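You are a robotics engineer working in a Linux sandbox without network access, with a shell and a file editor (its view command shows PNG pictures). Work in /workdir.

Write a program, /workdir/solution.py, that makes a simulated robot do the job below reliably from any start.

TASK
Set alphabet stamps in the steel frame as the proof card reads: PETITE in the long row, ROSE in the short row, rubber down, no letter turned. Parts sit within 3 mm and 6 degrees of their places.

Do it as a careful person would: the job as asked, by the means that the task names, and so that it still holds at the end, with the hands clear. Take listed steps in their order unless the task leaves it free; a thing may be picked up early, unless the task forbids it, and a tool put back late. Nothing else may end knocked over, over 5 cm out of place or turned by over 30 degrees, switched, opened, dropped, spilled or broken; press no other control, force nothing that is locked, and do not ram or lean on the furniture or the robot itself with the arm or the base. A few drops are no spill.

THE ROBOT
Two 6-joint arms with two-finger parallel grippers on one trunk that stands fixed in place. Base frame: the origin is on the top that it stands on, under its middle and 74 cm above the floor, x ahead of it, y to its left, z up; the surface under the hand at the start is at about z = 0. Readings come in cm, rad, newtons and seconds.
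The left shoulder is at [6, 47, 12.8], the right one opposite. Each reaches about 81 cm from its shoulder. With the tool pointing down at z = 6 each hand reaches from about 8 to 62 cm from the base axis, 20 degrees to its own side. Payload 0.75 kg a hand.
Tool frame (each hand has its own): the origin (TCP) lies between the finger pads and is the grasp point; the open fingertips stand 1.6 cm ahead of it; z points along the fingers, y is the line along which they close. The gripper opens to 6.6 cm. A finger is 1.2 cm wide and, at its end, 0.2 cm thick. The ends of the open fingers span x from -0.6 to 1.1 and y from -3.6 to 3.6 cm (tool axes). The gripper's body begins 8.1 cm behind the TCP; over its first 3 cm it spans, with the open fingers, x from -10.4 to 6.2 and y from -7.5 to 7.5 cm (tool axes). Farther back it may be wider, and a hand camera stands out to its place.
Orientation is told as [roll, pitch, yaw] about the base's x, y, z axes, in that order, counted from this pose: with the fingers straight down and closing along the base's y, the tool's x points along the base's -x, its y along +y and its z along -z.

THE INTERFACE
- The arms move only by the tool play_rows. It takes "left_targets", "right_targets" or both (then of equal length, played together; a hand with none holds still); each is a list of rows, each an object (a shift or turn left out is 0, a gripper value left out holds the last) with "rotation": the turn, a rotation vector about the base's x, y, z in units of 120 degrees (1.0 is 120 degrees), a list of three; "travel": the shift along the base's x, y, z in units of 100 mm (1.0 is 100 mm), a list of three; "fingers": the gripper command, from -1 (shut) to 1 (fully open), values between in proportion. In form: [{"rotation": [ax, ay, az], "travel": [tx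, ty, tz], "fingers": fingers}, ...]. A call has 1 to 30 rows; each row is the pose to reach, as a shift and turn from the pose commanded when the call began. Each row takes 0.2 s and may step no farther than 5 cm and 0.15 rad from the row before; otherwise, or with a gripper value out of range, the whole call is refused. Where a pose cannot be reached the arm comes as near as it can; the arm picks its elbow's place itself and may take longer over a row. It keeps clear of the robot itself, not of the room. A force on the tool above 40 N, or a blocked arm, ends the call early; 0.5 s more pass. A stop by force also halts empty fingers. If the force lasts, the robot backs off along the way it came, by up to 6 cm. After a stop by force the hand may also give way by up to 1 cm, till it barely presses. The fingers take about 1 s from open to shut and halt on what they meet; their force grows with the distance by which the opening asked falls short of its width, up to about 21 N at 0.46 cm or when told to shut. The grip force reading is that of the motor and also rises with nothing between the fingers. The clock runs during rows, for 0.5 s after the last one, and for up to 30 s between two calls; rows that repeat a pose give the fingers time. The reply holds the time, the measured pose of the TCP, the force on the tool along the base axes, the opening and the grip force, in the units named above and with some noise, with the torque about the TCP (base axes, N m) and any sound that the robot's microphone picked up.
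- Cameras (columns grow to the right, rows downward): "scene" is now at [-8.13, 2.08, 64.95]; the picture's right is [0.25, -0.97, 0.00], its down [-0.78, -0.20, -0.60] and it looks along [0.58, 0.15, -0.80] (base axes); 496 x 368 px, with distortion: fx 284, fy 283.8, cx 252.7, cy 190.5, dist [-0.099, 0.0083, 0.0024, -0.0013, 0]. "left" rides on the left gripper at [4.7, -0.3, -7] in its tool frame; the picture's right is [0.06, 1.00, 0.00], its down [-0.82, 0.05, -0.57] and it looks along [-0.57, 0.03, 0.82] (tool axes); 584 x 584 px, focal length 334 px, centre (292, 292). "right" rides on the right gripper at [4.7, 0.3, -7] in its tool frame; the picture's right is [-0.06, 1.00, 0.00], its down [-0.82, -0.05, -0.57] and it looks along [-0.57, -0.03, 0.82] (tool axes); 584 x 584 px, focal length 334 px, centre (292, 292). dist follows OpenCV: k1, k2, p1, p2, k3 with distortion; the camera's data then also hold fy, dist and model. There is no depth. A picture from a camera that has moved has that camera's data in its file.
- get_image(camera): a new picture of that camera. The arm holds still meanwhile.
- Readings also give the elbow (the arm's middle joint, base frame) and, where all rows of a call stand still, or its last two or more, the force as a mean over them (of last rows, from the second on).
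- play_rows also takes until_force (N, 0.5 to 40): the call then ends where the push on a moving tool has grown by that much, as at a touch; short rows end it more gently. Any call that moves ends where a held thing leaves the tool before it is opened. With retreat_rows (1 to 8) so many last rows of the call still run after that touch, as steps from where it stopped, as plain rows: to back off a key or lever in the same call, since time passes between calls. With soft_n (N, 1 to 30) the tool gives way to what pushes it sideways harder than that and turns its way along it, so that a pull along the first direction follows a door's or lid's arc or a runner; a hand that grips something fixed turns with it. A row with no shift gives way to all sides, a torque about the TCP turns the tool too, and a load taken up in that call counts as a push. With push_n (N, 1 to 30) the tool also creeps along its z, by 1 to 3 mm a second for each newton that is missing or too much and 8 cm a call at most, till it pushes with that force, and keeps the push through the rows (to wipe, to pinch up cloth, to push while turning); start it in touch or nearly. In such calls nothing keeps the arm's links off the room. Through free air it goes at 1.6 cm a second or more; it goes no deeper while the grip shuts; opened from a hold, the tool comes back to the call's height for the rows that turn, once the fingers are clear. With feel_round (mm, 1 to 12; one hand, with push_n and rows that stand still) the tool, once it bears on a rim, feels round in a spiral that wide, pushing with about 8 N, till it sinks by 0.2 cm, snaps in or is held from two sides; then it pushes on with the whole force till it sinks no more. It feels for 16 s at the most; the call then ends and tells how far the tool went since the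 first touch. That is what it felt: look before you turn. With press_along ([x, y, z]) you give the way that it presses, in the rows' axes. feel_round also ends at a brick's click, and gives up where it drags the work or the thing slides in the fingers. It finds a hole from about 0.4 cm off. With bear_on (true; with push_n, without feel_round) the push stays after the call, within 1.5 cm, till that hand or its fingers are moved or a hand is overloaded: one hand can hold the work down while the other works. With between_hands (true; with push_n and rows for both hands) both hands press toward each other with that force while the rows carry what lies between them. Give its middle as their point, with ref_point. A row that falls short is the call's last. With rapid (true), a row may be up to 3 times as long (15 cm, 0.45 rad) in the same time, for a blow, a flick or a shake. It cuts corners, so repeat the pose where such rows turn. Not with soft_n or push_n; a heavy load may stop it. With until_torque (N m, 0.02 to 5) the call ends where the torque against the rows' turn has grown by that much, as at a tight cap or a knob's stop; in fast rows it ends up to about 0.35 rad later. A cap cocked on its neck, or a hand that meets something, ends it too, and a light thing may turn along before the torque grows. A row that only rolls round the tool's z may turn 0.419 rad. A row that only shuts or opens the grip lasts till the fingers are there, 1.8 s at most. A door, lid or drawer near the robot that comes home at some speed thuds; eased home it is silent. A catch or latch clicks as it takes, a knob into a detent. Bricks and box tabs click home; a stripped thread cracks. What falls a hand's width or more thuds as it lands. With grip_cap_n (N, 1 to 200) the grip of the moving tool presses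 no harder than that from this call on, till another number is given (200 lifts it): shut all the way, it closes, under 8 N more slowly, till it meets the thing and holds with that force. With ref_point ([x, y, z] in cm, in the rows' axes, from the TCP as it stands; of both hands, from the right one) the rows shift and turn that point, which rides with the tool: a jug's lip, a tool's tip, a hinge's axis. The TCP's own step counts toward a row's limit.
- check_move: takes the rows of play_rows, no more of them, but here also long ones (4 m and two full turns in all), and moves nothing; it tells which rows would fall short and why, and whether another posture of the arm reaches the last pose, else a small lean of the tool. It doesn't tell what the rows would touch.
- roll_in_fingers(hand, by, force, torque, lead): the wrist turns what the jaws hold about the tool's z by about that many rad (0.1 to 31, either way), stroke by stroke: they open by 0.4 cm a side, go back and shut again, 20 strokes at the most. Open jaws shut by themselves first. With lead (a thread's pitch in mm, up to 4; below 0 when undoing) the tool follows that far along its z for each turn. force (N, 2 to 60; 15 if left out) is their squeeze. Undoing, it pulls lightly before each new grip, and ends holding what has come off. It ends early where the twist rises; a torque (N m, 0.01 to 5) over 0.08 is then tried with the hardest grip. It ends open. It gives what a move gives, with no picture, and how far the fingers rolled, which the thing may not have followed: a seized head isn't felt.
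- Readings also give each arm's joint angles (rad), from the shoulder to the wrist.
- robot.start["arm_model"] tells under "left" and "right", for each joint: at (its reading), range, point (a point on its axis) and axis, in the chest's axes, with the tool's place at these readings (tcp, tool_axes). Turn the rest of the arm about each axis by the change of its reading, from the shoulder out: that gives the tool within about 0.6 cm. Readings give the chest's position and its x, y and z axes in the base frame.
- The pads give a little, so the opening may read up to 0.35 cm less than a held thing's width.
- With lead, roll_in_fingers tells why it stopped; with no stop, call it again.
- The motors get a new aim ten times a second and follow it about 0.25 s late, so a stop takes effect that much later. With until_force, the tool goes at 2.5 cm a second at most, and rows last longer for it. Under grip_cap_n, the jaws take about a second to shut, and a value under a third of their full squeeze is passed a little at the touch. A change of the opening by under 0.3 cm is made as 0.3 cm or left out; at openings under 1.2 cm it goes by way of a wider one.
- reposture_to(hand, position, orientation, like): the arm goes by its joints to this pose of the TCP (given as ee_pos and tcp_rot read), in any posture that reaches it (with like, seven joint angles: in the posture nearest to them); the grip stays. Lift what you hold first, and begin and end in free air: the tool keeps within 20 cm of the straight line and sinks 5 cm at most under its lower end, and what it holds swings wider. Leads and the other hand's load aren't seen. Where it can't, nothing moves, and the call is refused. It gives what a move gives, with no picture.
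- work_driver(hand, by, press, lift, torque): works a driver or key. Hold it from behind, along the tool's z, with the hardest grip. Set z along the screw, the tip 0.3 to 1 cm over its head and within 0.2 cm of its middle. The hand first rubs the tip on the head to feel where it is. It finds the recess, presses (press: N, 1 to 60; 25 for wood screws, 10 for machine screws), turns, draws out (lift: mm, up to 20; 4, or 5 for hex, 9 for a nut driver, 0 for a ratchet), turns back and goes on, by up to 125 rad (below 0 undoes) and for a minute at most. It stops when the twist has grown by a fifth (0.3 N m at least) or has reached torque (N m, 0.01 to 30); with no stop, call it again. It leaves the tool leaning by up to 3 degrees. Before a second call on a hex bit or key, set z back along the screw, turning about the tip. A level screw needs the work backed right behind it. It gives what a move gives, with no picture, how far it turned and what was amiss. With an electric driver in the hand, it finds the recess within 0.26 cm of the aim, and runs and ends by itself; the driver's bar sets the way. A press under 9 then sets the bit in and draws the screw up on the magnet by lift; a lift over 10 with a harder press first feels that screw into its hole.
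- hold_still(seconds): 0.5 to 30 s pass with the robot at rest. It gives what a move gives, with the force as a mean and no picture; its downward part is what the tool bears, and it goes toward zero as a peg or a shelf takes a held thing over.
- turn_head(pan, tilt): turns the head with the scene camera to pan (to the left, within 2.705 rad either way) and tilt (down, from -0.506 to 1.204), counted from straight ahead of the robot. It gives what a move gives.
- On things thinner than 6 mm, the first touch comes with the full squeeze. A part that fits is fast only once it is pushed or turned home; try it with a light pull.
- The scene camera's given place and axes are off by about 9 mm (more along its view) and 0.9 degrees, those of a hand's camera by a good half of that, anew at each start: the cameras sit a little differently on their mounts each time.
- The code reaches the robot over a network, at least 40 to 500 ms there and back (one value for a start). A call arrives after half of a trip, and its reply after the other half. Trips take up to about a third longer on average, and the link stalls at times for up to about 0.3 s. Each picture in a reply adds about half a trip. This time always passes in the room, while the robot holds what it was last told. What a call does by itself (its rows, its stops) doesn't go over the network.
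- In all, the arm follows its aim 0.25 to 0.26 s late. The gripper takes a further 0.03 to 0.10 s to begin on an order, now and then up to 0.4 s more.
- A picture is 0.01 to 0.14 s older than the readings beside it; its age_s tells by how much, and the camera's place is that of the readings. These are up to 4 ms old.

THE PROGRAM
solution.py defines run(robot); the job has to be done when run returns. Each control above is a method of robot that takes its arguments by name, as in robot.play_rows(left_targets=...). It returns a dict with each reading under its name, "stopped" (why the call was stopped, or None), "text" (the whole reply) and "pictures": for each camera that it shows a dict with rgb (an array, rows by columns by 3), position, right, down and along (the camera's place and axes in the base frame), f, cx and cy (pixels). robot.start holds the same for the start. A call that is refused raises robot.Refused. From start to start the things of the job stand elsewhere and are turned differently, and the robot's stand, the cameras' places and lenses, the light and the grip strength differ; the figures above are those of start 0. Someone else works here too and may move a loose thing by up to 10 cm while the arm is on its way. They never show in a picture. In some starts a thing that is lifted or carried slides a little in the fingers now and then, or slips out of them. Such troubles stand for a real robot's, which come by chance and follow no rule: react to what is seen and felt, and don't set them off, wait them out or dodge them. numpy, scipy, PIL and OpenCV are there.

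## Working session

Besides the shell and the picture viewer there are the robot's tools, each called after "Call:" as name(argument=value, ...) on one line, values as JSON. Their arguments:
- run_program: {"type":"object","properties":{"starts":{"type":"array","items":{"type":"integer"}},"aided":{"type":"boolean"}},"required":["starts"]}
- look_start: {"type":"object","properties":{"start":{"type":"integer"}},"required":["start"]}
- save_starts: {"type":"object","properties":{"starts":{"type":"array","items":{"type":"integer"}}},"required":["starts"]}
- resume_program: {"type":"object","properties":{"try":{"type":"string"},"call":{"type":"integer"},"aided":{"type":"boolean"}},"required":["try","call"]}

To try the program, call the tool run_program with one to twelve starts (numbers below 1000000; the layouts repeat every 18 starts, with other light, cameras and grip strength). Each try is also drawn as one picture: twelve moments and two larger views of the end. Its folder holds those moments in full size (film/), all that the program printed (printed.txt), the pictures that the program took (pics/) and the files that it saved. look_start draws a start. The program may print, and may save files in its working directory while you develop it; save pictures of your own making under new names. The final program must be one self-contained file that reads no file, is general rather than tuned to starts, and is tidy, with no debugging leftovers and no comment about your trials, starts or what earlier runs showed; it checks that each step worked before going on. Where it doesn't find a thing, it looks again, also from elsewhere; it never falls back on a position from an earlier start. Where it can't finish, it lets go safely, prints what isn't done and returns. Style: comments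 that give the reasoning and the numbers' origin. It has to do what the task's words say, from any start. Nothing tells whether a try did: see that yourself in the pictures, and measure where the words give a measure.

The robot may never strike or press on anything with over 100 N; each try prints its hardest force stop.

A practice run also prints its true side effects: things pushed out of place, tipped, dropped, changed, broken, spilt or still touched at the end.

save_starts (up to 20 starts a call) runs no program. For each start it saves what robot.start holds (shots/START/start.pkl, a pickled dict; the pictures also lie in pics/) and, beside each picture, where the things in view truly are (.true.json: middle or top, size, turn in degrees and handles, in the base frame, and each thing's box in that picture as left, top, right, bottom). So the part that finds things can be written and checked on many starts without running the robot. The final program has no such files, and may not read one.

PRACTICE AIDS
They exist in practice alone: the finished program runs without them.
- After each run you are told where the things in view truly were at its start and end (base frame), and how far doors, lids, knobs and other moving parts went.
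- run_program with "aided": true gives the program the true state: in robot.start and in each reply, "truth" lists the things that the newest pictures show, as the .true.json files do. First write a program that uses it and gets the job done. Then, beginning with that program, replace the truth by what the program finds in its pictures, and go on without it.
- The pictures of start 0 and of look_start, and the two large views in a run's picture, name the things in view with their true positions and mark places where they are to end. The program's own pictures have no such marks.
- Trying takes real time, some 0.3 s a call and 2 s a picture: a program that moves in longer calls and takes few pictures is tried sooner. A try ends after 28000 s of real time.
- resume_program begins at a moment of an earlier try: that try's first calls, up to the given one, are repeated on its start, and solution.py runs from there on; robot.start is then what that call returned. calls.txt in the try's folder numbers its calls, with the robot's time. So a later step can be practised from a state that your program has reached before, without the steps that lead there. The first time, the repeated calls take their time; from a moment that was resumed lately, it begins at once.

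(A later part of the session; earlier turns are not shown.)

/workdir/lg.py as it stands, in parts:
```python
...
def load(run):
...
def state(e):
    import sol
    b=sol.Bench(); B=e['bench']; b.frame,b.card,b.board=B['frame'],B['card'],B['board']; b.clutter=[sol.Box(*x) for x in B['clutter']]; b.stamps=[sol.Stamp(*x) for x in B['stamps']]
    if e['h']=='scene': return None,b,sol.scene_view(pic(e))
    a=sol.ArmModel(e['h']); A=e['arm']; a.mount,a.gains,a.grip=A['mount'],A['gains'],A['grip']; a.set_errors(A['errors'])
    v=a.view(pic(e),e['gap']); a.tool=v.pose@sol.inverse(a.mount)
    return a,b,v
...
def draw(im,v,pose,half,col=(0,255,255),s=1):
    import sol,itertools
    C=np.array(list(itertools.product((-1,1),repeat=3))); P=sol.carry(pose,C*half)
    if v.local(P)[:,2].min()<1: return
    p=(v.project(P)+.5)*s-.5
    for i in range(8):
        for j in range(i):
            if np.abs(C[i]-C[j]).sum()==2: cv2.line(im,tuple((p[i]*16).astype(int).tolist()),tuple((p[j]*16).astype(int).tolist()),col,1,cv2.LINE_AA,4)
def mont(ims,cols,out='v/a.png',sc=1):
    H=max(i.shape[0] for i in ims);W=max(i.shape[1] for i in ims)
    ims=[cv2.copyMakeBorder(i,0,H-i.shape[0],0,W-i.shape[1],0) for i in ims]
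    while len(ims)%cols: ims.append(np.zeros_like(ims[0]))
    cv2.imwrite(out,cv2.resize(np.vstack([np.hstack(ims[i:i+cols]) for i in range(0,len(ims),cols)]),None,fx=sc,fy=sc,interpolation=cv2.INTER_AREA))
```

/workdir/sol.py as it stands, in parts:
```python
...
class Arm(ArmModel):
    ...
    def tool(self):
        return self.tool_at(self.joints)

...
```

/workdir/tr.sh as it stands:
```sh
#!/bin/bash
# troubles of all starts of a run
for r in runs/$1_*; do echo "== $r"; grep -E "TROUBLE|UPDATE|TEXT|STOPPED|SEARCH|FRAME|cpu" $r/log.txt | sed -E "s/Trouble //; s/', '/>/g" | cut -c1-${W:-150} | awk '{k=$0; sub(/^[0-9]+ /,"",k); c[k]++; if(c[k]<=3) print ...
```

Call:
run_program(starts=[24,25,26,27,28,29,32,33,35,36], aided=true)

```text
start 24: the program ran to its end; ended at 511 s after 516 calls; force stops 0; side effects: none; picture: runs/017_start24/film.png
truly, at the start (base frame, cm): steel stamp frame middle [28.3, 22.8, 1.8], turned -91.0 degrees; letter p stamp middle [36.6, 3.5, 2.9], turned 132.0 degrees; letter e stamp middle [32.4, -16.3, 2.3], turned -5.0 degrees; letter t stamp middle [45.8, 47.5, 2.9], turned 17.0 degrees; letter i stamp middle [41.0, 8.6, 2.9], turned -147.0 degrees; letter t stamp middle [36.7, 63.8, 1.1], turned 179.0 degrees; letter e stamp middle [33.6, -7.0, 2.9], turned 116.0 degrees; letter r stamp middle [20.0, 47.1, 2.9], turned -135.0 degrees; letter o stamp middle [22.4, -12.8, 2.9], turned 107.0 degrees; letter s stamp middle [44.4, 41.5, 2.9], turned 121.0 degrees; letter e stamp middle [20.4, 2.1, 2.9], turned 17.0 degrees; proof card middle [44.0, 22.7, 6.8], turned -91.0 degrees; green craft board middle [33.9, 22.8, 0.3], turned -91.0 degrees; letter c stamp middle [30.8, 7.8, 2.9], turned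 169.0 degrees; letter q stamp middle [24.7, 1.9, 2.9], turned 89.0 degrees; letter l stamp middle [25.1, 37.9, 2.9], turned 7.0 degrees
truly, at the end (base frame, cm): steel stamp frame middle [28.3, 22.8, 1.8], turned -91.0 degrees; letter p stamp middle [31.9, 29.3, 3.7], turned -91.0 degrees; letter e stamp middle [26.0, 19.0, 3.7], turned -91.0 degrees; letter t stamp middle [31.8, 24.1, 3.7], turned -91.0 degrees; letter i stamp middle [31.8, 21.5, 3.7], turned -91.0 degrees; letter t stamp middle [31.8, 18.9, 3.7], turned -91.0 degrees; letter e stamp middle [31.8, 16.3, 3.7], turned -91.0 degrees; letter r stamp middle [26.1, 26.8, 3.7], turned -91.0 degrees; letter o stamp middle [26.0, 24.2, 3.7], turned -91.0 degrees; letter s stamp middle [26.0, 21.6, 3.7], turned -91.0 degrees; letter e stamp middle [31.8, 26.7, 3.7], turned -91.0 degrees; letter f stamp middle [31.2, 43.8, 2.9], turned 83.0 degrees; letter b stamp middle [25.2, 43.9, 2.9], turned 81.0 degrees; keepsake box middle [34.5, -40.0, 2.4], turned -90.0 degrees; letter l stamp middle [25.1, 37.9, 2.9], turned 7.0 degrees; proof card middle [44.0, 22.7, 6.8], turned -91.0 degrees
Done.

start 25: the program ran to its end; ended at 578 s after 543 calls; force stops 0; side effects: none; picture: runs/017_start25/film.png
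truly, at the start (base frame, cm): steel stamp frame middle [29.4, 17.0, 1.8], turned -90.0 degrees; letter p stamp middle [36.4, 38.6, 2.9], turned 176.0 degrees; letter e stamp middle [46.3, -7.1, 2.9], turned 133.0 degrees; letter t stamp middle [17.7, 36.4, 1.1], turned 115.0 degrees; letter i stamp middle [38.7, -0.5, 2.9], turned 15.0 degrees; letter t stamp middle [36.5, 43.4, 2.9], turned 91.0 degrees; letter e stamp middle [31.5, -12.2, 2.9], turned 124.0 degrees; letter r stamp middle [28.3, 48.9, 2.9], turned 118.0 degrees; letter o stamp middle [16.5, -7.7, 2.3], turned -132.0 degrees; letter s stamp middle [46.7, 35.8, 2.9], turned -126.0 degrees; letter e stamp middle [34.2, -7.8, 2.9], turned -180.0 degrees; letter c stamp middle [32.0, 2.0, 2.9], turned 170.0 degrees; proof card middle [45.1, 17.0, 6.8], turned -90.0 degrees; letter q stamp middle [26.0, -4.0, 2.9], turned 89.0 degrees; green craft board middle [35.0, 17.0, 0.3], turned -90.0 degrees; letter l stamp middle [26.0, 32.0, 2.9], turned 7.0 degrees
truly, at the end (base frame, cm): steel stamp frame middle [29.4, 17.0, 1.8], turned -90.0 degrees; letter p stamp middle [32.9, 23.5, 3.7], turned -90.0 degrees; letter e stamp middle [32.9, 20.9, 3.7], turned -90.0 degrees; letter t stamp middle [32.9, 13.1, 3.7], turned -90.0 degrees; letter i stamp middle [32.9, 15.7, 3.7], turned -90.0 degrees; letter t stamp middle [32.9, 18.3, 3.7], turned -90.0 degrees; letter e stamp middle [27.1, 13.1, 3.7], turned -90.0 degrees; letter r stamp middle [27.1, 20.9, 3.7], turned -90.0 degrees; letter o stamp middle [27.1, 18.3, 3.7], turned -90.0 degrees; letter s stamp middle [27.1, 15.7, 3.7], turned -90.0 degrees; letter e stamp middle [32.9, 10.5, 3.7], turned -90.0 degrees; letter f stamp middle [32.0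, 38.0, 2.9], turned 84.0 degrees; keepsake box middle [34.5, -45.0, 2.4], turned -90.0 degrees; letter b stamp middle [26.0, 38.0, 2.9], turned 81.0 degrees; letter l stamp middle [26.0, 32.0, 2.9], turned 7.0 degrees; keepsake lid middle [59.0, -45.0, 1.9], turned -90.0 degrees
Done.

start 26: the program ran to its end; ended at 597 s after 415 calls; force stops 0; side effects: none; picture: runs/017_start26/film.png
truly, at the start (base frame, cm): steel stamp frame middle [29.4, 7.0, 1.8], turned -90.0 degrees; letter p stamp middle [37.3, 21.4, 2.9], turned 14.0 degrees; letter e stamp middle [37.3, -27.5, 2.9], turned -63.0 degrees; letter t stamp middle [45.0, 36.7, 2.9], turned -136.0 degrees; letter i stamp middle [40.9, -14.0, 2.9], turned 28.0 degrees; letter t stamp middle [32.5, 34.8, 2.9], turned -109.0 degrees; letter e stamp middle [34.2, -18.0, 2.9], turned -101.0 degrees; letter r stamp middle [26.7, 39.3, 2.9], turned 95.0 degrees; letter o stamp middle [15.2, -21.7, 2.3], turned -169.0 degrees; letter s stamp middle [46.1, 27.7, 2.9], turned 16.0 degrees; letter e stamp middle [27.0, -6.9, 2.9], turned -170.0 degrees; napkin middle [54.9, 68.5, 2.5], its own corners [[58.0, 77.7, 0.2], [52.7, 71.9, 1.0], [56.8, 56.8, 0.0], [61.9, 59.4, 4.8]], 18% lying open; letter q stamp middle [26.0, -14.0, 2.9], turned 89.0 degrees; letter c stamp middle [32.0, -8.0, 2.9], turned 170.0 degrees; letter f stamp middle [32.0, 28.0, 2.9], turned 84.0 degrees; keepsake box middle [34.5, -55.0, 2.4], turned -90.0 degrees
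truly, at the end (base frame, cm): steel stamp frame middle [29.4, 7.0, 1.8], turned -90.0 degrees; letter p stamp middle [32.9, 13.5, 3.7], turned -90.0 degrees; letter e stamp middle [32.9, 0.5, 3.7], turned -90.0 degrees; letter t stamp middle [32.9, 8.3, 3.7], turned -90.0 degrees; letter i stamp middle [32.9, 5.7, 3.7], turned -90.0 degrees; letter t stamp middle [32.9, 3.1, 3.7], turned -90.0 degrees; letter e stamp middle [32.9, 10.9, 3.7], turned -90.0 degrees; letter r stamp middle [27.1, 10.9, 3.7], turned -90.0 degrees; letter o stamp middle [27.1, 8.3, 3.7], turned -90.0 degrees; letter s stamp middle [27.1, 5.7, 3.7], turned -90.0 degrees; letter e stamp middle [27.1, 3.1, 3.7], turned -90.0 degrees; keepsake box middle [34.5, -55.0, 2.4], turned -90.0 degrees; letter f stamp middle [32.0, 28.0, 2.9], turned 84.0 degrees; letter b stamp middle [26.0, 28.0, 2.9], turned 81.0 degrees; letter l stamp middle [26.0, 22.0, 2.9], turned 7.0 degrees; keepsake lid middle [59.0, -55.0, 1.9], turned -90.0 degrees
Done.

start 27: the program ran to its end; ended at 614 s after 500 calls; force stops 0; side effects: none; picture: runs/017_start27/film.png
truly, at the start (base frame, cm): steel stamp frame middle [29.4, 7.0, 1.8], turned -90.0 degrees; letter p stamp middle [46.8, 23.8, 2.9], turned 75.0 degrees; letter e stamp middle [20.9, 20.4, 2.9], turned 46.0 degrees; letter t stamp middle [40.8, 36.7, 2.9], turned -116.0 degrees; letter i stamp middle [44.9, -11.4, 2.9], turned 137.0 degrees; letter t stamp middle [45.6, 32.0, 2.9], turned 81.0 degrees; letter e stamp middle [30.9, -18.3, 2.9], turned 82.0 degrees; letter r stamp middle [25.2, 37.5, 2.9], turned -155.0 degrees; letter o stamp middle [7.7, -16.0, 2.3], turned 41.0 degrees; letter s stamp middle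 [40.9, 24.4, 2.9], turned 95.0 degrees; letter e stamp middle [45.0, -17.1, 2.9], turned -140.0 degrees; letter c stamp middle [32.0, -8.0, 2.9], turned 170.0 degrees; letter q stamp middle [26.0, -14.0, 2.9], turned 89.0 degrees; proof card middle [45.1, 7.0, 6.8], turned -90.0 degrees; green craft board middle [35.0, 7.0, 0.3], turned -90.0 degrees; letter l stamp middle [26.0, 22.0, 2.9], turned 7.0 degrees
truly, at the end (base frame, cm): steel stamp frame middle [29.4, 7.0, 1.8], turned -90.0 degrees; letter p stamp middle [32.9, 13.5, 3.7], turned -90.0 degrees; letter e stamp middle [32.9, 10.9, 3.7], turned -90.0 degrees; letter t stamp middle [32.9, 8.3, 3.7], turned -90.0 degrees; letter i stamp middle [32.9, 5.7, 3.7], turned -89.0 degrees; letter t stamp middle [32.9, 3.1, 3.7], turned -90.0 degrees; letter e stamp middle [32.9, 0.5, 3.7], turned -90.0 degrees; letter r stamp middle [27.1, 10.9, 3.7], turned -90.0 degrees; letter o stamp middle [27.1, 8.3, 3.7], turned -90.0 degrees; letter s stamp middle [27.1, 5.7, 3.7], turned -90.0 degrees; letter e stamp middle [27.1, 3.1, 3.7], turned -90.0 degrees; keepsake box middle [34.5, -55.0, 2.4], turned -90.0 degrees; letter f stamp middle [32.0, 28.0, 2.9], turned 84.0 degrees; letter b stamp middle [26.0, 28.0, 2.9], turned 81.0 degrees; letter l stamp middle [26.0, 22.0, 2.9], turned 7.0 degrees; keepsake lid middle [59.0, -55.0, 1.9], turned -90.0 degrees
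Done.

start 28: the program ran to its end; ended at 508 s after 510 calls; force stops 0; side effects: none; picture: runs/017_start28/film.png
truly, at the start (base frame, cm): steel stamp frame middle [29.4, 7.0, 1.8], turned -90.0 degrees; letter p stamp middle [39.1, 21.8, 2.9], turned 90.0 degrees; letter e stamp middle [16.0, -11.3, 1.1], turned -125.0 degrees; letter t stamp middle [30.9, 35.6, 2.9], turned 148.0 degrees; letter i stamp middle [41.3, -12.8, 2.9], turned 52.0 degrees; letter t stamp middle [32.3, 40.0, 2.9], turned -40.0 degrees; letter e stamp middle [43.0, -20.0, 2.9], turned 47.0 degrees; letter r stamp middle [14.6, 31.2, 2.3], turned 169.0 degrees; letter o stamp middle [8.2, -14.2, 2.3], turned 74.0 degrees; letter s stamp middle [43.1, 27.8, 2.9], turned -20.0 degrees; letter e stamp middle [34.3, -22.3, 2.9], turned -135.0 degrees; napkin middle [54.9, 68.5, 2.5], its own corners [[57.9, 77.7, 0.2], [52.7, 71.9, 1.0], [56.8, 56.8, 0.0], [61.9, 59.4, 4.8]], 18% lying open; letter q stamp middle [26.0, -14.0, 2.9], turned 89.0 degrees; letter c stamp middle [32.0, -8.0, 2.9], turned 170.0 degrees; keepsake box middle [34.5, -55.0, 2.4], turned -90.0 degrees; letter f stamp middle [32.0, 28.0, 2.9], turned 84.0 degrees
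truly, at the end (base frame, cm): steel stamp frame middle [29.4, 7.0, 1.8], turned -90.0 degrees; letter p stamp middle [32.9, 13.5, 3.7], turned -90.0 degrees; letter e stamp middle [27.1, 3.1, 3.7], turned -90.0 degrees; letter t stamp middle [32.9, 3.1, 3.7], turned -90.0 degrees; letter i stamp middle [32.9, 5.7, 3.7], turned -90.0 degrees; letter t stamp middle [32.9, 8.3, 3.7], turned -90.0 degrees; letter e stamp middle [32.9, 0.5, 3.7], turned -90.0 degrees; letter r stamp middle [27.1, 10.9, 3.7], turned -90.0 degrees; letter o stamp middle [27.1, 8.3, 3.7], turned -90.0 degrees; letter s stamp middle [27.1, 5.7, 3.7], turned -90.0 degrees; letter e stamp middle [32.9, 10.9, 3.7], turned -90.0 degrees; keepsake box middle [34.5, -55.0, 2.4], turned -90.0 degrees; letter f stamp middle [32.0, 28.0, 2.9], turned 84.0 degrees; letter b stamp middle [26.0, 28.0, 2.9], turned 81.0 degrees; letter l stamp middle [26.0, 22.0, 2.9], turned 7.0 degrees; keepsake lid middle [59.0, -55.0, 1.9], turned -90.0 degrees
Done.

start 29: the program ran to its end; ended at 578 s after 478 calls; force stops 0; side effects: none; picture: runs/017_start29/film.png
truly, at the start (base frame, cm): steel stamp frame middle [29.4, 17.0, 1.8], turned -90.0 degrees; letter p stamp middle [41.0, 30.9, 2.9], turned -159.0 degrees; letter e stamp middle [37.2, -19.7, 2.9], turned -179.0 degrees; letter t stamp middle [42.4, 47.7, 2.9], turned 157.0 degrees; letter i stamp middle [39.0, -2.3, 2.9], turned 76.0 degrees; letter t stamp middle [29.7, 50.8, 2.9], turned -169.0 degrees; letter e stamp middle [32.7, -16.5, 2.9], turned 115.0 degrees; letter r stamp middle [23.9, 50.9, 2.9], turned -28.0 degrees; letter o stamp middle [17.4, -10.9, 1.1], turned 108.0 degrees; letter s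 stamp middle [44.9, 38.1, 2.9], turned 27.0 degrees; letter e stamp middle [42.3, -12.5, 2.9], turned -75.0 degrees; letter c stamp middle [32.0, 2.0, 2.9], turned 170.0 degrees; letter q stamp middle [26.0, -4.0, 2.9], turned 89.0 degrees; green craft board middle [35.0, 17.0, 0.3], turned -90.0 degrees; proof card middle [45.1, 17.0, 6.8], turned -90.0 degrees; keepsake box middle [34.5, -45.0, 2.4], turned -90.0 degrees
truly, at the end (base frame, cm): steel stamp frame middle [29.4, 17.0, 1.8], turned -90.0 degrees; letter p stamp middle [32.9, 23.5, 3.7], turned -89.0 degrees; letter e stamp middle [27.1, 13.1, 3.7], turned -90.0 degrees; letter t stamp middle [32.9, 18.3, 3.7], turned -90.0 degrees; letter i stamp middle [32.9, 15.7, 3.7], turned -90.0 degrees; letter t stamp middle [32.9, 13.1, 3.7], turned -90.0 degrees; letter e stamp middle [32.9, 20.9, 3.7], turned -90.0 degrees; letter r stamp middle [27.1, 20.9, 3.7], turned -90.0 degrees; letter o stamp middle [27.1, 18.3, 3.7], turned -90.0 degrees; letter s stamp middle [27.1, 15.7, 3.7], turned -90.0 degrees; letter e stamp middle [32.9, 10.5, 3.7], turned -90.0 degrees; keepsake box middle [34.5, -45.0, 2.4], turned -90.0 degrees; letter f stamp middle [32.0, 38.0, 2.9], turned 84.0 degrees; letter b stamp middle [26.0, 38.0, 2.9], turned 81.0 degrees; letter l stamp middle [26.0, 32.0, 2.9], turned 7.0 degrees; keepsake lid middle [59.0, -45.0, 1.9], turned -90.0 degrees
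Done.

start 32: the program ran to its end; ended at 521 s after 520 calls; force stops 0; side effects: none; picture: runs/017_start32/film.png
truly, at the start (base frame, cm): steel stamp frame middle [29.4, 17.0, 1.8], turned -90.0 degrees; letter p stamp middle [40.4, 35.5, 2.9], turned -72.0 degrees; letter e stamp middle [20.7, -1.1, 2.9], turned 172.0 degrees; letter t stamp middle [30.6, 47.7, 2.9], turned 153.0 degrees; letter i stamp middle [40.0, -2.1, 2.9], turned 85.0 degrees; letter t stamp middle [45.9, 43.2, 2.9], turned -26.0 degrees; letter e stamp middle [45.5, -5.6, 2.9], turned -112.0 degrees; letter r stamp middle [20.9, 43.9, 2.9], turned -128.0 degrees; letter o stamp middle [16.6, -8.7, 1.1], turned 73.0 degrees; letter s stamp middle [46.2, 34.1, 2.9], turned 41.0 degrees; letter e stamp middle [37.7, -12.0, 2.9], turned -16.0 degrees; letter q stamp middle [26.0, -4.0, 2.9], turned 89.0 degrees; letter c stamp middle [32.0, 2.0, 2.9], turned 170.0 degrees; green craft board middle [35.0, 17.0, 0.3], turned -90.0 degrees; proof card middle [45.1, 17.0, 6.8], turned -90.0 degrees; letter l stamp middle [26.0, 32.0, 2.9], turned 7.0 degrees
truly, at the end (base frame, cm): steel stamp frame middle [29.4, 17.0, 1.8], turned -90.0 degrees; letter p stamp middle [32.9, 23.5, 3.7], turned -90.0 degrees; letter e stamp middle [32.9, 20.9, 3.7], turned -90.0 degrees; letter t stamp middle [32.9, 18.3, 3.7], turned -90.0 degrees; letter i stamp middle [32.9, 15.7, 3.7], turned -90.0 degrees; letter t stamp middle [32.9, 13.1, 3.7], turned -90.0 degrees; letter e stamp middle [32.9, 10.5, 3.7], turned -90.0 degrees; letter r stamp middle [27.1, 20.9, 3.7], turned -90.0 degrees; letter o stamp middle [27.1, 18.3, 3.7], turned -90.0 degrees; letter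 s stamp middle [27.1, 15.7, 3.7], turned -90.0 degrees; letter e stamp middle [27.1, 13.1, 3.7], turned -90.0 degrees; keepsake box middle [34.5, -45.0, 2.4], turned -90.0 degrees; letter f stamp middle [32.0, 38.0, 2.9], turned 84.0 degrees; letter b stamp middle [26.0, 38.0, 2.9], turned 81.0 degrees; letter l stamp middle [26.0, 32.0, 2.9], turned 7.0 degrees; keepsake lid middle [59.0, -45.0, 1.9], turned -90.0 degrees
Done.

start 33: the program ran to its end; ended at 553 s after 477 calls; force stops 0; side effects: none; picture: runs/017_start33/film.png
truly, at the start (base frame, cm): steel stamp frame middle [29.4, 12.0, 1.8], turned -90.0 degrees; letter p stamp middle [45.7, 33.6, 2.9], turned 156.0 degrees; letter e stamp middle [46.2, -18.6, 2.9], turned 96.0 degrees; letter t stamp middle [39.9, 45.6, 2.9], turned -124.0 degrees; letter i stamp middle [39.7, -1.9, 2.9], turned 2.0 degrees; letter t stamp middle [29.2, 48.4, 2.9], turned -32.0 degrees; letter e stamp middle [38.4, -21.9, 2.9], turned -20.0 degrees; letter r stamp middle [23.5, 42.2, 2.9], turned -28.0 degrees; letter o stamp middle [17.4, -15.4, 1.1], turned 108.0 degrees; letter s stamp middle [40.3, 31.2, 2.9], turned 16.0 degrees; letter e stamp middle [26.0, -1.8, 2.9], turned -20.0 degrees; proof card middle [45.1, 12.0, 6.8], turned -90.0 degrees; green craft board middle [35.0, 12.0, 0.3], turned -90.0 degrees; letter q stamp middle [26.0, -9.0, 2.9], turned 89.0 degrees; letter c stamp middle [32.0, -3.0, 2.9], turned 170.0 degrees; letter l stamp middle [26.0, 27.0, 2.9], turned 7.0 degrees
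truly, at the end (base frame, cm): steel stamp frame middle [29.4, 12.0, 1.8], turned -90.0 degrees; letter p stamp middle [32.9, 18.5, 3.7], turned -90.0 degrees; letter e stamp middle [32.9, 5.5, 3.7], turned -90.0 degrees; letter t stamp middle [32.9, 8.1, 3.7], turned -90.0 degrees; letter i stamp middle [32.9, 10.7, 3.7], turned -89.0 degrees; letter t stamp middle [32.9, 13.3, 3.7], turned -90.0 degrees; letter e stamp middle [27.1, 8.1, 3.7], turned -90.0 degrees; letter r stamp middle [27.1, 15.9, 3.7], turned -90.0 degrees; letter o stamp middle [27.1, 13.3, 3.7], turned -90.0 degrees; letter s stamp middle [27.1, 10.7, 3.7], turned -90.0 degrees; letter e stamp middle [32.9, 15.9, 3.7], turned -90.0 degrees; keepsake box middle [34.5, -50.0, 2.4], turned -90.0 degrees; letter f stamp middle [32.0, 33.0, 2.9], turned 84.0 degrees; letter b stamp middle [26.0, 33.0, 2.9], turned 81.0 degrees; letter l stamp middle [26.0, 27.0, 2.9], turned 7.0 degrees; keepsake lid middle [59.0, -50.0, 1.9], turned -90.0 degrees
Done.

start 35: the program ran to its end; ended at 447 s after 460 calls; force stops 0; side effects: none; picture: runs/017_start35/film.png
truly, at the start (base frame, cm): steel stamp frame middle [29.4, 17.0, 1.8], turned -90.0 degrees; letter p stamp middle [40.0, 31.8, 2.9], turned -62.0 degrees; letter e stamp middle [21.5, -3.9, 2.9], turned -149.0 degrees; letter t stamp middle [38.9, 51.6, 2.9], turned -39.0 degrees; letter i stamp middle [44.9, 1.9, 2.9], turned -176.0 degrees; letter t stamp middle [41.3, 47.4, 2.9], turned 76.0 degrees; letter e stamp middle [32.3, -2.4, 2.9], turned -28.0 degrees; letter r stamp middle [24.1, 51.8, 2.9], turned 29.0 degrees; letter o stamp middle [21.6, -11.5, 2.9], turned -138.0 degrees; letter s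 stamp middle [36.4, 38.4, 2.9], turned -11.0 degrees; letter e stamp middle [35.3, -16.0, 2.9], turned 9.0 degrees; letter q stamp middle [26.0, -4.0, 2.9], turned 89.0 degrees; letter c stamp middle [32.0, 2.0, 2.9], turned 170.0 degrees; green craft board middle [35.0, 17.0, 0.3], turned -90.0 degrees; proof card middle [45.1, 17.0, 6.8], turned -90.0 degrees; letter l stamp middle [26.0, 32.0, 2.9], turned 7.0 degrees
truly, at the end (base frame, cm): steel stamp frame middle [29.4, 17.0, 1.8], turned -90.0 degrees; letter p stamp middle [32.9, 23.5, 3.7], turned -90.0 degrees; letter e stamp middle [32.9, 20.9, 3.7], turned -90.0 degrees; letter t stamp middle [32.9, 18.3, 3.7], turned -90.0 degrees; letter i stamp middle [32.9, 15.7, 3.7], turned -90.0 degrees; letter t stamp middle [32.9, 13.1, 3.7], turned -90.0 degrees; letter e stamp middle [32.9, 10.5, 3.7], turned -90.0 degrees; letter r stamp middle [27.1, 20.9, 3.7], turned -90.0 degrees; letter o stamp middle [27.1, 18.3, 3.7], turned -90.0 degrees; letter s stamp middle [27.1, 15.7, 3.7], turned -90.0 degrees; letter e stamp middle [27.1, 13.1, 3.7], turned -90.0 degrees; keepsake box middle [34.5, -45.0, 2.4], turned -90.0 degrees; letter f stamp middle [32.0, 38.0, 2.9], turned 84.0 degrees; letter b stamp middle [26.0, 38.0, 2.9], turned 81.0 degrees; letter l stamp middle [26.0, 32.0, 2.9], turned 7.0 degrees; keepsake lid middle [59.0, -45.0, 1.9], turned -90.0 degrees
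Done.

start 36: the program ran to its end; ended at 543 s after 495 calls; force stops 0; side effects: none; picture: runs/017_start36/film.png
truly, at the start (base frame, cm): steel stamp frame middle [29.4, 22.0, 1.8], turned -90.0 degrees; letter p stamp middle [42.9, 41.3, 2.9], turned -107.0 degrees; letter e stamp middle [43.1, -8.0, 2.9], turned 86.0 degrees; letter t stamp middle [30.3, 55.0, 2.9], turned -168.0 degrees; letter i stamp middle [47.4, 4.4, 2.9], turned -68.0 degrees; letter t stamp middle [30.6, 34.6, 2.9], turned -176.0 degrees; letter e stamp middle [32.4, -7.8, 2.9], turned 56.0 degrees; letter r stamp middle [23.2, 50.3, 2.9], turned -65.0 degrees; letter o stamp middle [21.0, 0.7, 2.9], turned 151.0 degrees; letter s stamp middle [36.0, 43.5, 2.9], turned -122.0 degrees; letter e stamp middle [37.2, -17.7, 1.1], turned 84.0 degrees; letter q stamp middle [26.0, 1.0, 2.9], turned 89.0 degrees; letter c stamp middle [32.0, 7.0, 2.9], turned 170.0 degrees; green craft board middle [35.0, 22.0, 0.3], turned -90.0 degrees; proof card middle [45.1, 22.0, 6.8], turned -90.0 degrees; letter l stamp middle [26.0, 37.0, 2.9], turned 7.0 degrees
truly, at the end (base frame, cm): steel stamp frame middle [29.4, 22.0, 1.8], turned -90.0 degrees; letter p stamp middle [32.9, 28.5, 3.7], turned -90.0 degrees; letter e stamp middle [32.9, 15.5, 3.7], turned -90.0 degrees; letter t stamp middle [32.9, 23.3, 3.7], turned -90.0 degrees; letter i stamp middle [32.9, 20.7, 3.7], turned -90.0 degrees; letter t stamp middle [32.9, 18.1, 3.7], turned -90.0 degrees; letter e stamp middle [32.9, 25.9, 3.7], turned -90.0 degrees; letter r stamp middle [27.1, 25.9, 3.7], turned -90.0 degrees; letter o stamp middle [27.1, 23.3, 3.7], turned -90.0 degrees; letter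 s stamp middle [27.1, 20.7, 3.7], turned -90.0 degrees; letter e stamp middle [27.1, 18.1, 3.7], turned -90.0 degrees; letter f stamp middle [32.0, 43.0, 2.9], turned 84.0 degrees; letter b stamp middle [26.0, 43.0, 2.9], turned 81.0 degrees; keepsake box middle [34.5, -40.0, 2.4], turned -90.0 degrees; letter l stamp middle [26.0, 37.0, 2.9], turned 7.0 degrees; green craft board middle [35.0, 22.0, 0.3], turned -90.0 degrees
Done.
```

```bash
cd /workdir; ./tr.sh 017; mkdir -p keep && cp -r src keep/src_017
```

```text
== runs/017_start24
516 cpu 17 clock 511.4
== runs/017_start25
543 cpu 31 clock 578.1
== runs/017_start26
415 cpu 15 clock 596.8
== runs/017_start27
234 TROUBLE the stamp has moved in the fingers ['deliver>insert>foot>check_grip']
241 TROUBLE the stamp has moved in the fingers ['deliver>insert>foot>check_grip']
248 TROUBLE the stamp has moved in the fingers ['deliver>insert>foot>check_grip']
500 cpu 17 clock 614.2
== runs/017_start28
510 cpu 19 clock 507.9
== runs/017_start29
478 cpu 16 clock 577.8
== runs/017_start32
520 cpu 19 clock 520.9
== runs/017_start33
477 cpu 16 clock 553.4
== runs/017_start35
460 cpu 14 clock 447.0
== runs/017_start36
495 cpu 18 clock 542.8
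```

```bash
cd /workdir && grep -A16 "^2[12][0-9] PICK" runs/017_start27/log.txt | cut -c1-130; python3 - <<'E'
import re,glob,numpy as np
# attempts per insertion, and large grip changes
from collections import Counter
c=Counter()
for f in sorted(glob.glob('runs/01[67]_*/log.txt')):
    t=open(f).read()
    for blk in t.split('INSERT')[1:]:
        c[blk.split('release')[0].count('foot [')]+=1
    for m in re.finditer(r'(\d+)   grip \[(.*?)\] \[(.*?)\]',t):
        r=np.array(m[2].split(),float); p=np.array(m[3].split(),float)
        if np.linalg.norm(p)>2 or 3<np.linalg.norm(r)<170: print(f[5:17],m[1],r,p)
print(sorted(c.items()))
E
```

```text
216 PICK I(15.9,-5.9,2.3|22|0) left gap 3.4 pitch 0 lean 0
227   grip [ 0.1   0.07 -0.02] [-1.   -0.02  0.76] 2.09 I odds 25
232   grip [-0.07  0.79 -0.42] [-0.19  0.08  2.22] 2.09 I odds 35
232 INSERT I left [1.3 3.5] turn -0 cam +1
234 TROUBLE Trouble the stamp has moved in the fingers ['deliver', 'insert', 'foot', 'check_grip']
235   grip [-0.59 -0.68  0.22] [ 0.56 -0.01 -0.26] 2.09 I odds 45
239   grip [ 0.52 -0.05  0.65] [-0.19 -0.12  0.72] 2.09 I odds 55
239 INSERT I left [1.3 3.5] turn -0 cam +1
241 TROUBLE Trouble the stamp has moved in the fingers ['deliver', 'insert', 'foot', 'check_grip']
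242   grip [-0.24 -0.06  0.23] [ 0.21 -0.01 -0.95] 2.09 I odds 65
246   grip [ 0.39 -0.03  0.09] [-0.08 -0.1   0.54] 2.09 I odds 75
246 INSERT I left [1.3 3.5] turn -0 cam +1
248 TROUBLE Trouble the stamp has moved in the fingers ['deliver', 'insert', 'foot', 'check_grip']
249   grip [-0.13 -0.17  0.63] [ 0.18 -0.04 -1.06] 2.09 I odds 81
253   grip [-0.15  0.11 -0.17] [-0.22  0.04  1.12] 2.09 I odds 87
253 INSERT I left [1.3 3.5] turn -0 cam +1
255 TROUBLE Trouble the stamp has moved in the fingers ['deliver', 'insert', 'foot', 'check_grip']
016_start12/ 371 [-0.42 -9.87  0.23] [ 0.08  0.28 -3.28]
016_start12/ 375 [-0.13  6.11  0.33] [-1.7  -0.07  3.34]
016_start12/ 408 [0.36 0.28 0.13] [ 2.31 -0.27 -2.59]
016_start16/ 265 [-0.02 -3.78 -0.01] [ 0.1  -0.07 -1.12]
016_start16/ 390 [-0.25 -0.79 -0.28] [-0.27  0.08  2.97]
016_start16/ 439 [-0.13  0.97  0.18] [0.66 0.   2.04]
016_start16/ 519 [ 0.28 -2.22  0.33] [-0.19 -0.03  3.06]
016_start19/ 254 [-0.1  -0.41  0.01] [ 0.25 -0.16 11.73]
016_start19/ 360 [0.17 1.6  0.33] [-0.61 -0.2   3.17]
016_start19/ 438 [ 0.6  -1.34 -0.05] [0.39 0.02 2.41]
016_start19/ 459 [-0.65 -0.17 -0.34] [0.09 0.15 3.75]
016_start23/ 406 [-1.25  3.27 -0.03] [-0.97 -0.02  0.84]
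016_start23/ 409 [ 1.05 -2.92 -0.18] [-0.13 -0.2  -0.33]
016_start23/ 412 [ 0.34 -3.11 -0.01] [ 0.37  0.29 -1.06]
016_start23/ 420 [0.06 4.39 0.  ] [-0.1  -0.08  1.04]
016_start23/ 425 [-0.68 -8.34  0.38] [ 0.47 -0.1  -2.35]
016_start23/ 428 [ 1.13  4.22 -0.29] [-0.55 -0.14  1.95]
017_start25/ 253 [-0.36 -3.43  0.41] [0.26 0.   0.11]
017_start25/ 285 [ 0.24 -5.35  0.02] [ 0.41 -0.16 -1.96]
017_start25/ 415 [ 0.   -0.71 -0.31] [-0.46  0.04  4.02]
017_start26/ 324 [-0.15 -0.54 -0.19] [0.01 0.01 2.8 ]
017_start27/ 232 [-0.07  0.79 -0.42] [-0.19  0.08  2.22]
017_start32/ 272 [-0.55  0.63  0.29] [ 1.85  0.04 -0.91]
017_start32/ 386 [ 0.61 -3.5   0.09] [ 0.38  0.   -1.33]
017_start33/ 200 [ 4.7330e+01 -1.6000e-01 -1.7262e+02] [ 0.55 -0.28 -1.94]
017_start33/ 205 [ 0.06 -1.11 -0.68] [-1.86  0.31  5.12]
017_start33/ 350 [ 0.31  5.43 -0.31] [-0.05  0.18  3.27]
[(0, 7), (4, 93), (6, 41), (7, 1), (8, 10), (9, 1), (10, 1), (12, 1), (13, 1), (15, 1), (20, 1)]
```

```bash
cd /workdir && export OMP_NUM_THREADS=1 OPENBLAS_NUM_THREADS=1 && cat > g.py <<'E'
# in-hand crops: red = belief before, green = belief after.  g.py cols run:n,n
import sys,lg,cv2,sol,numpy as np
ims=[]
for a in sys.argv[2:]:
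    run,ns=a.split(':'); d=lg.load(run); P=d['pics']
    for n in ns.split(','):
        k=min(range(len(P)),key=lambda k:abs(P[k]['n']-int(n))); e=P[k]
        arm,b,v=lg.state(e); im=cv2.imread(e['file'])
        if arm.grip is not None: lg.draw(im,v,arm.tool@arm.grip,sol.STAMP_HALF,(0,0,255))
        g=P[k+1]['arm'] and P[k+1]['arm']['grip']
        if g is not None: lg.draw(im,v,arm.tool@g,sol.STAMP_HALF,(0,255,0))
        im=im[110:390,152:432].copy(); cv2.putText(im,run+' %d'%e['n'],(5,im.shape[0]-8),0,0.5,(0,255,255),1); ims.append(im)
lg.mont(ims,int(sys.argv[1]))
E
python3 g.py 6 017_start33:200,205,350 017_start26:324 017_start25:415,285 017_start27:232,234 016_start12:371,375,408 016_start16:390,519 016_start19:360,459 016_start23:425 017_start32:272,386
```

```text
(no output)
```

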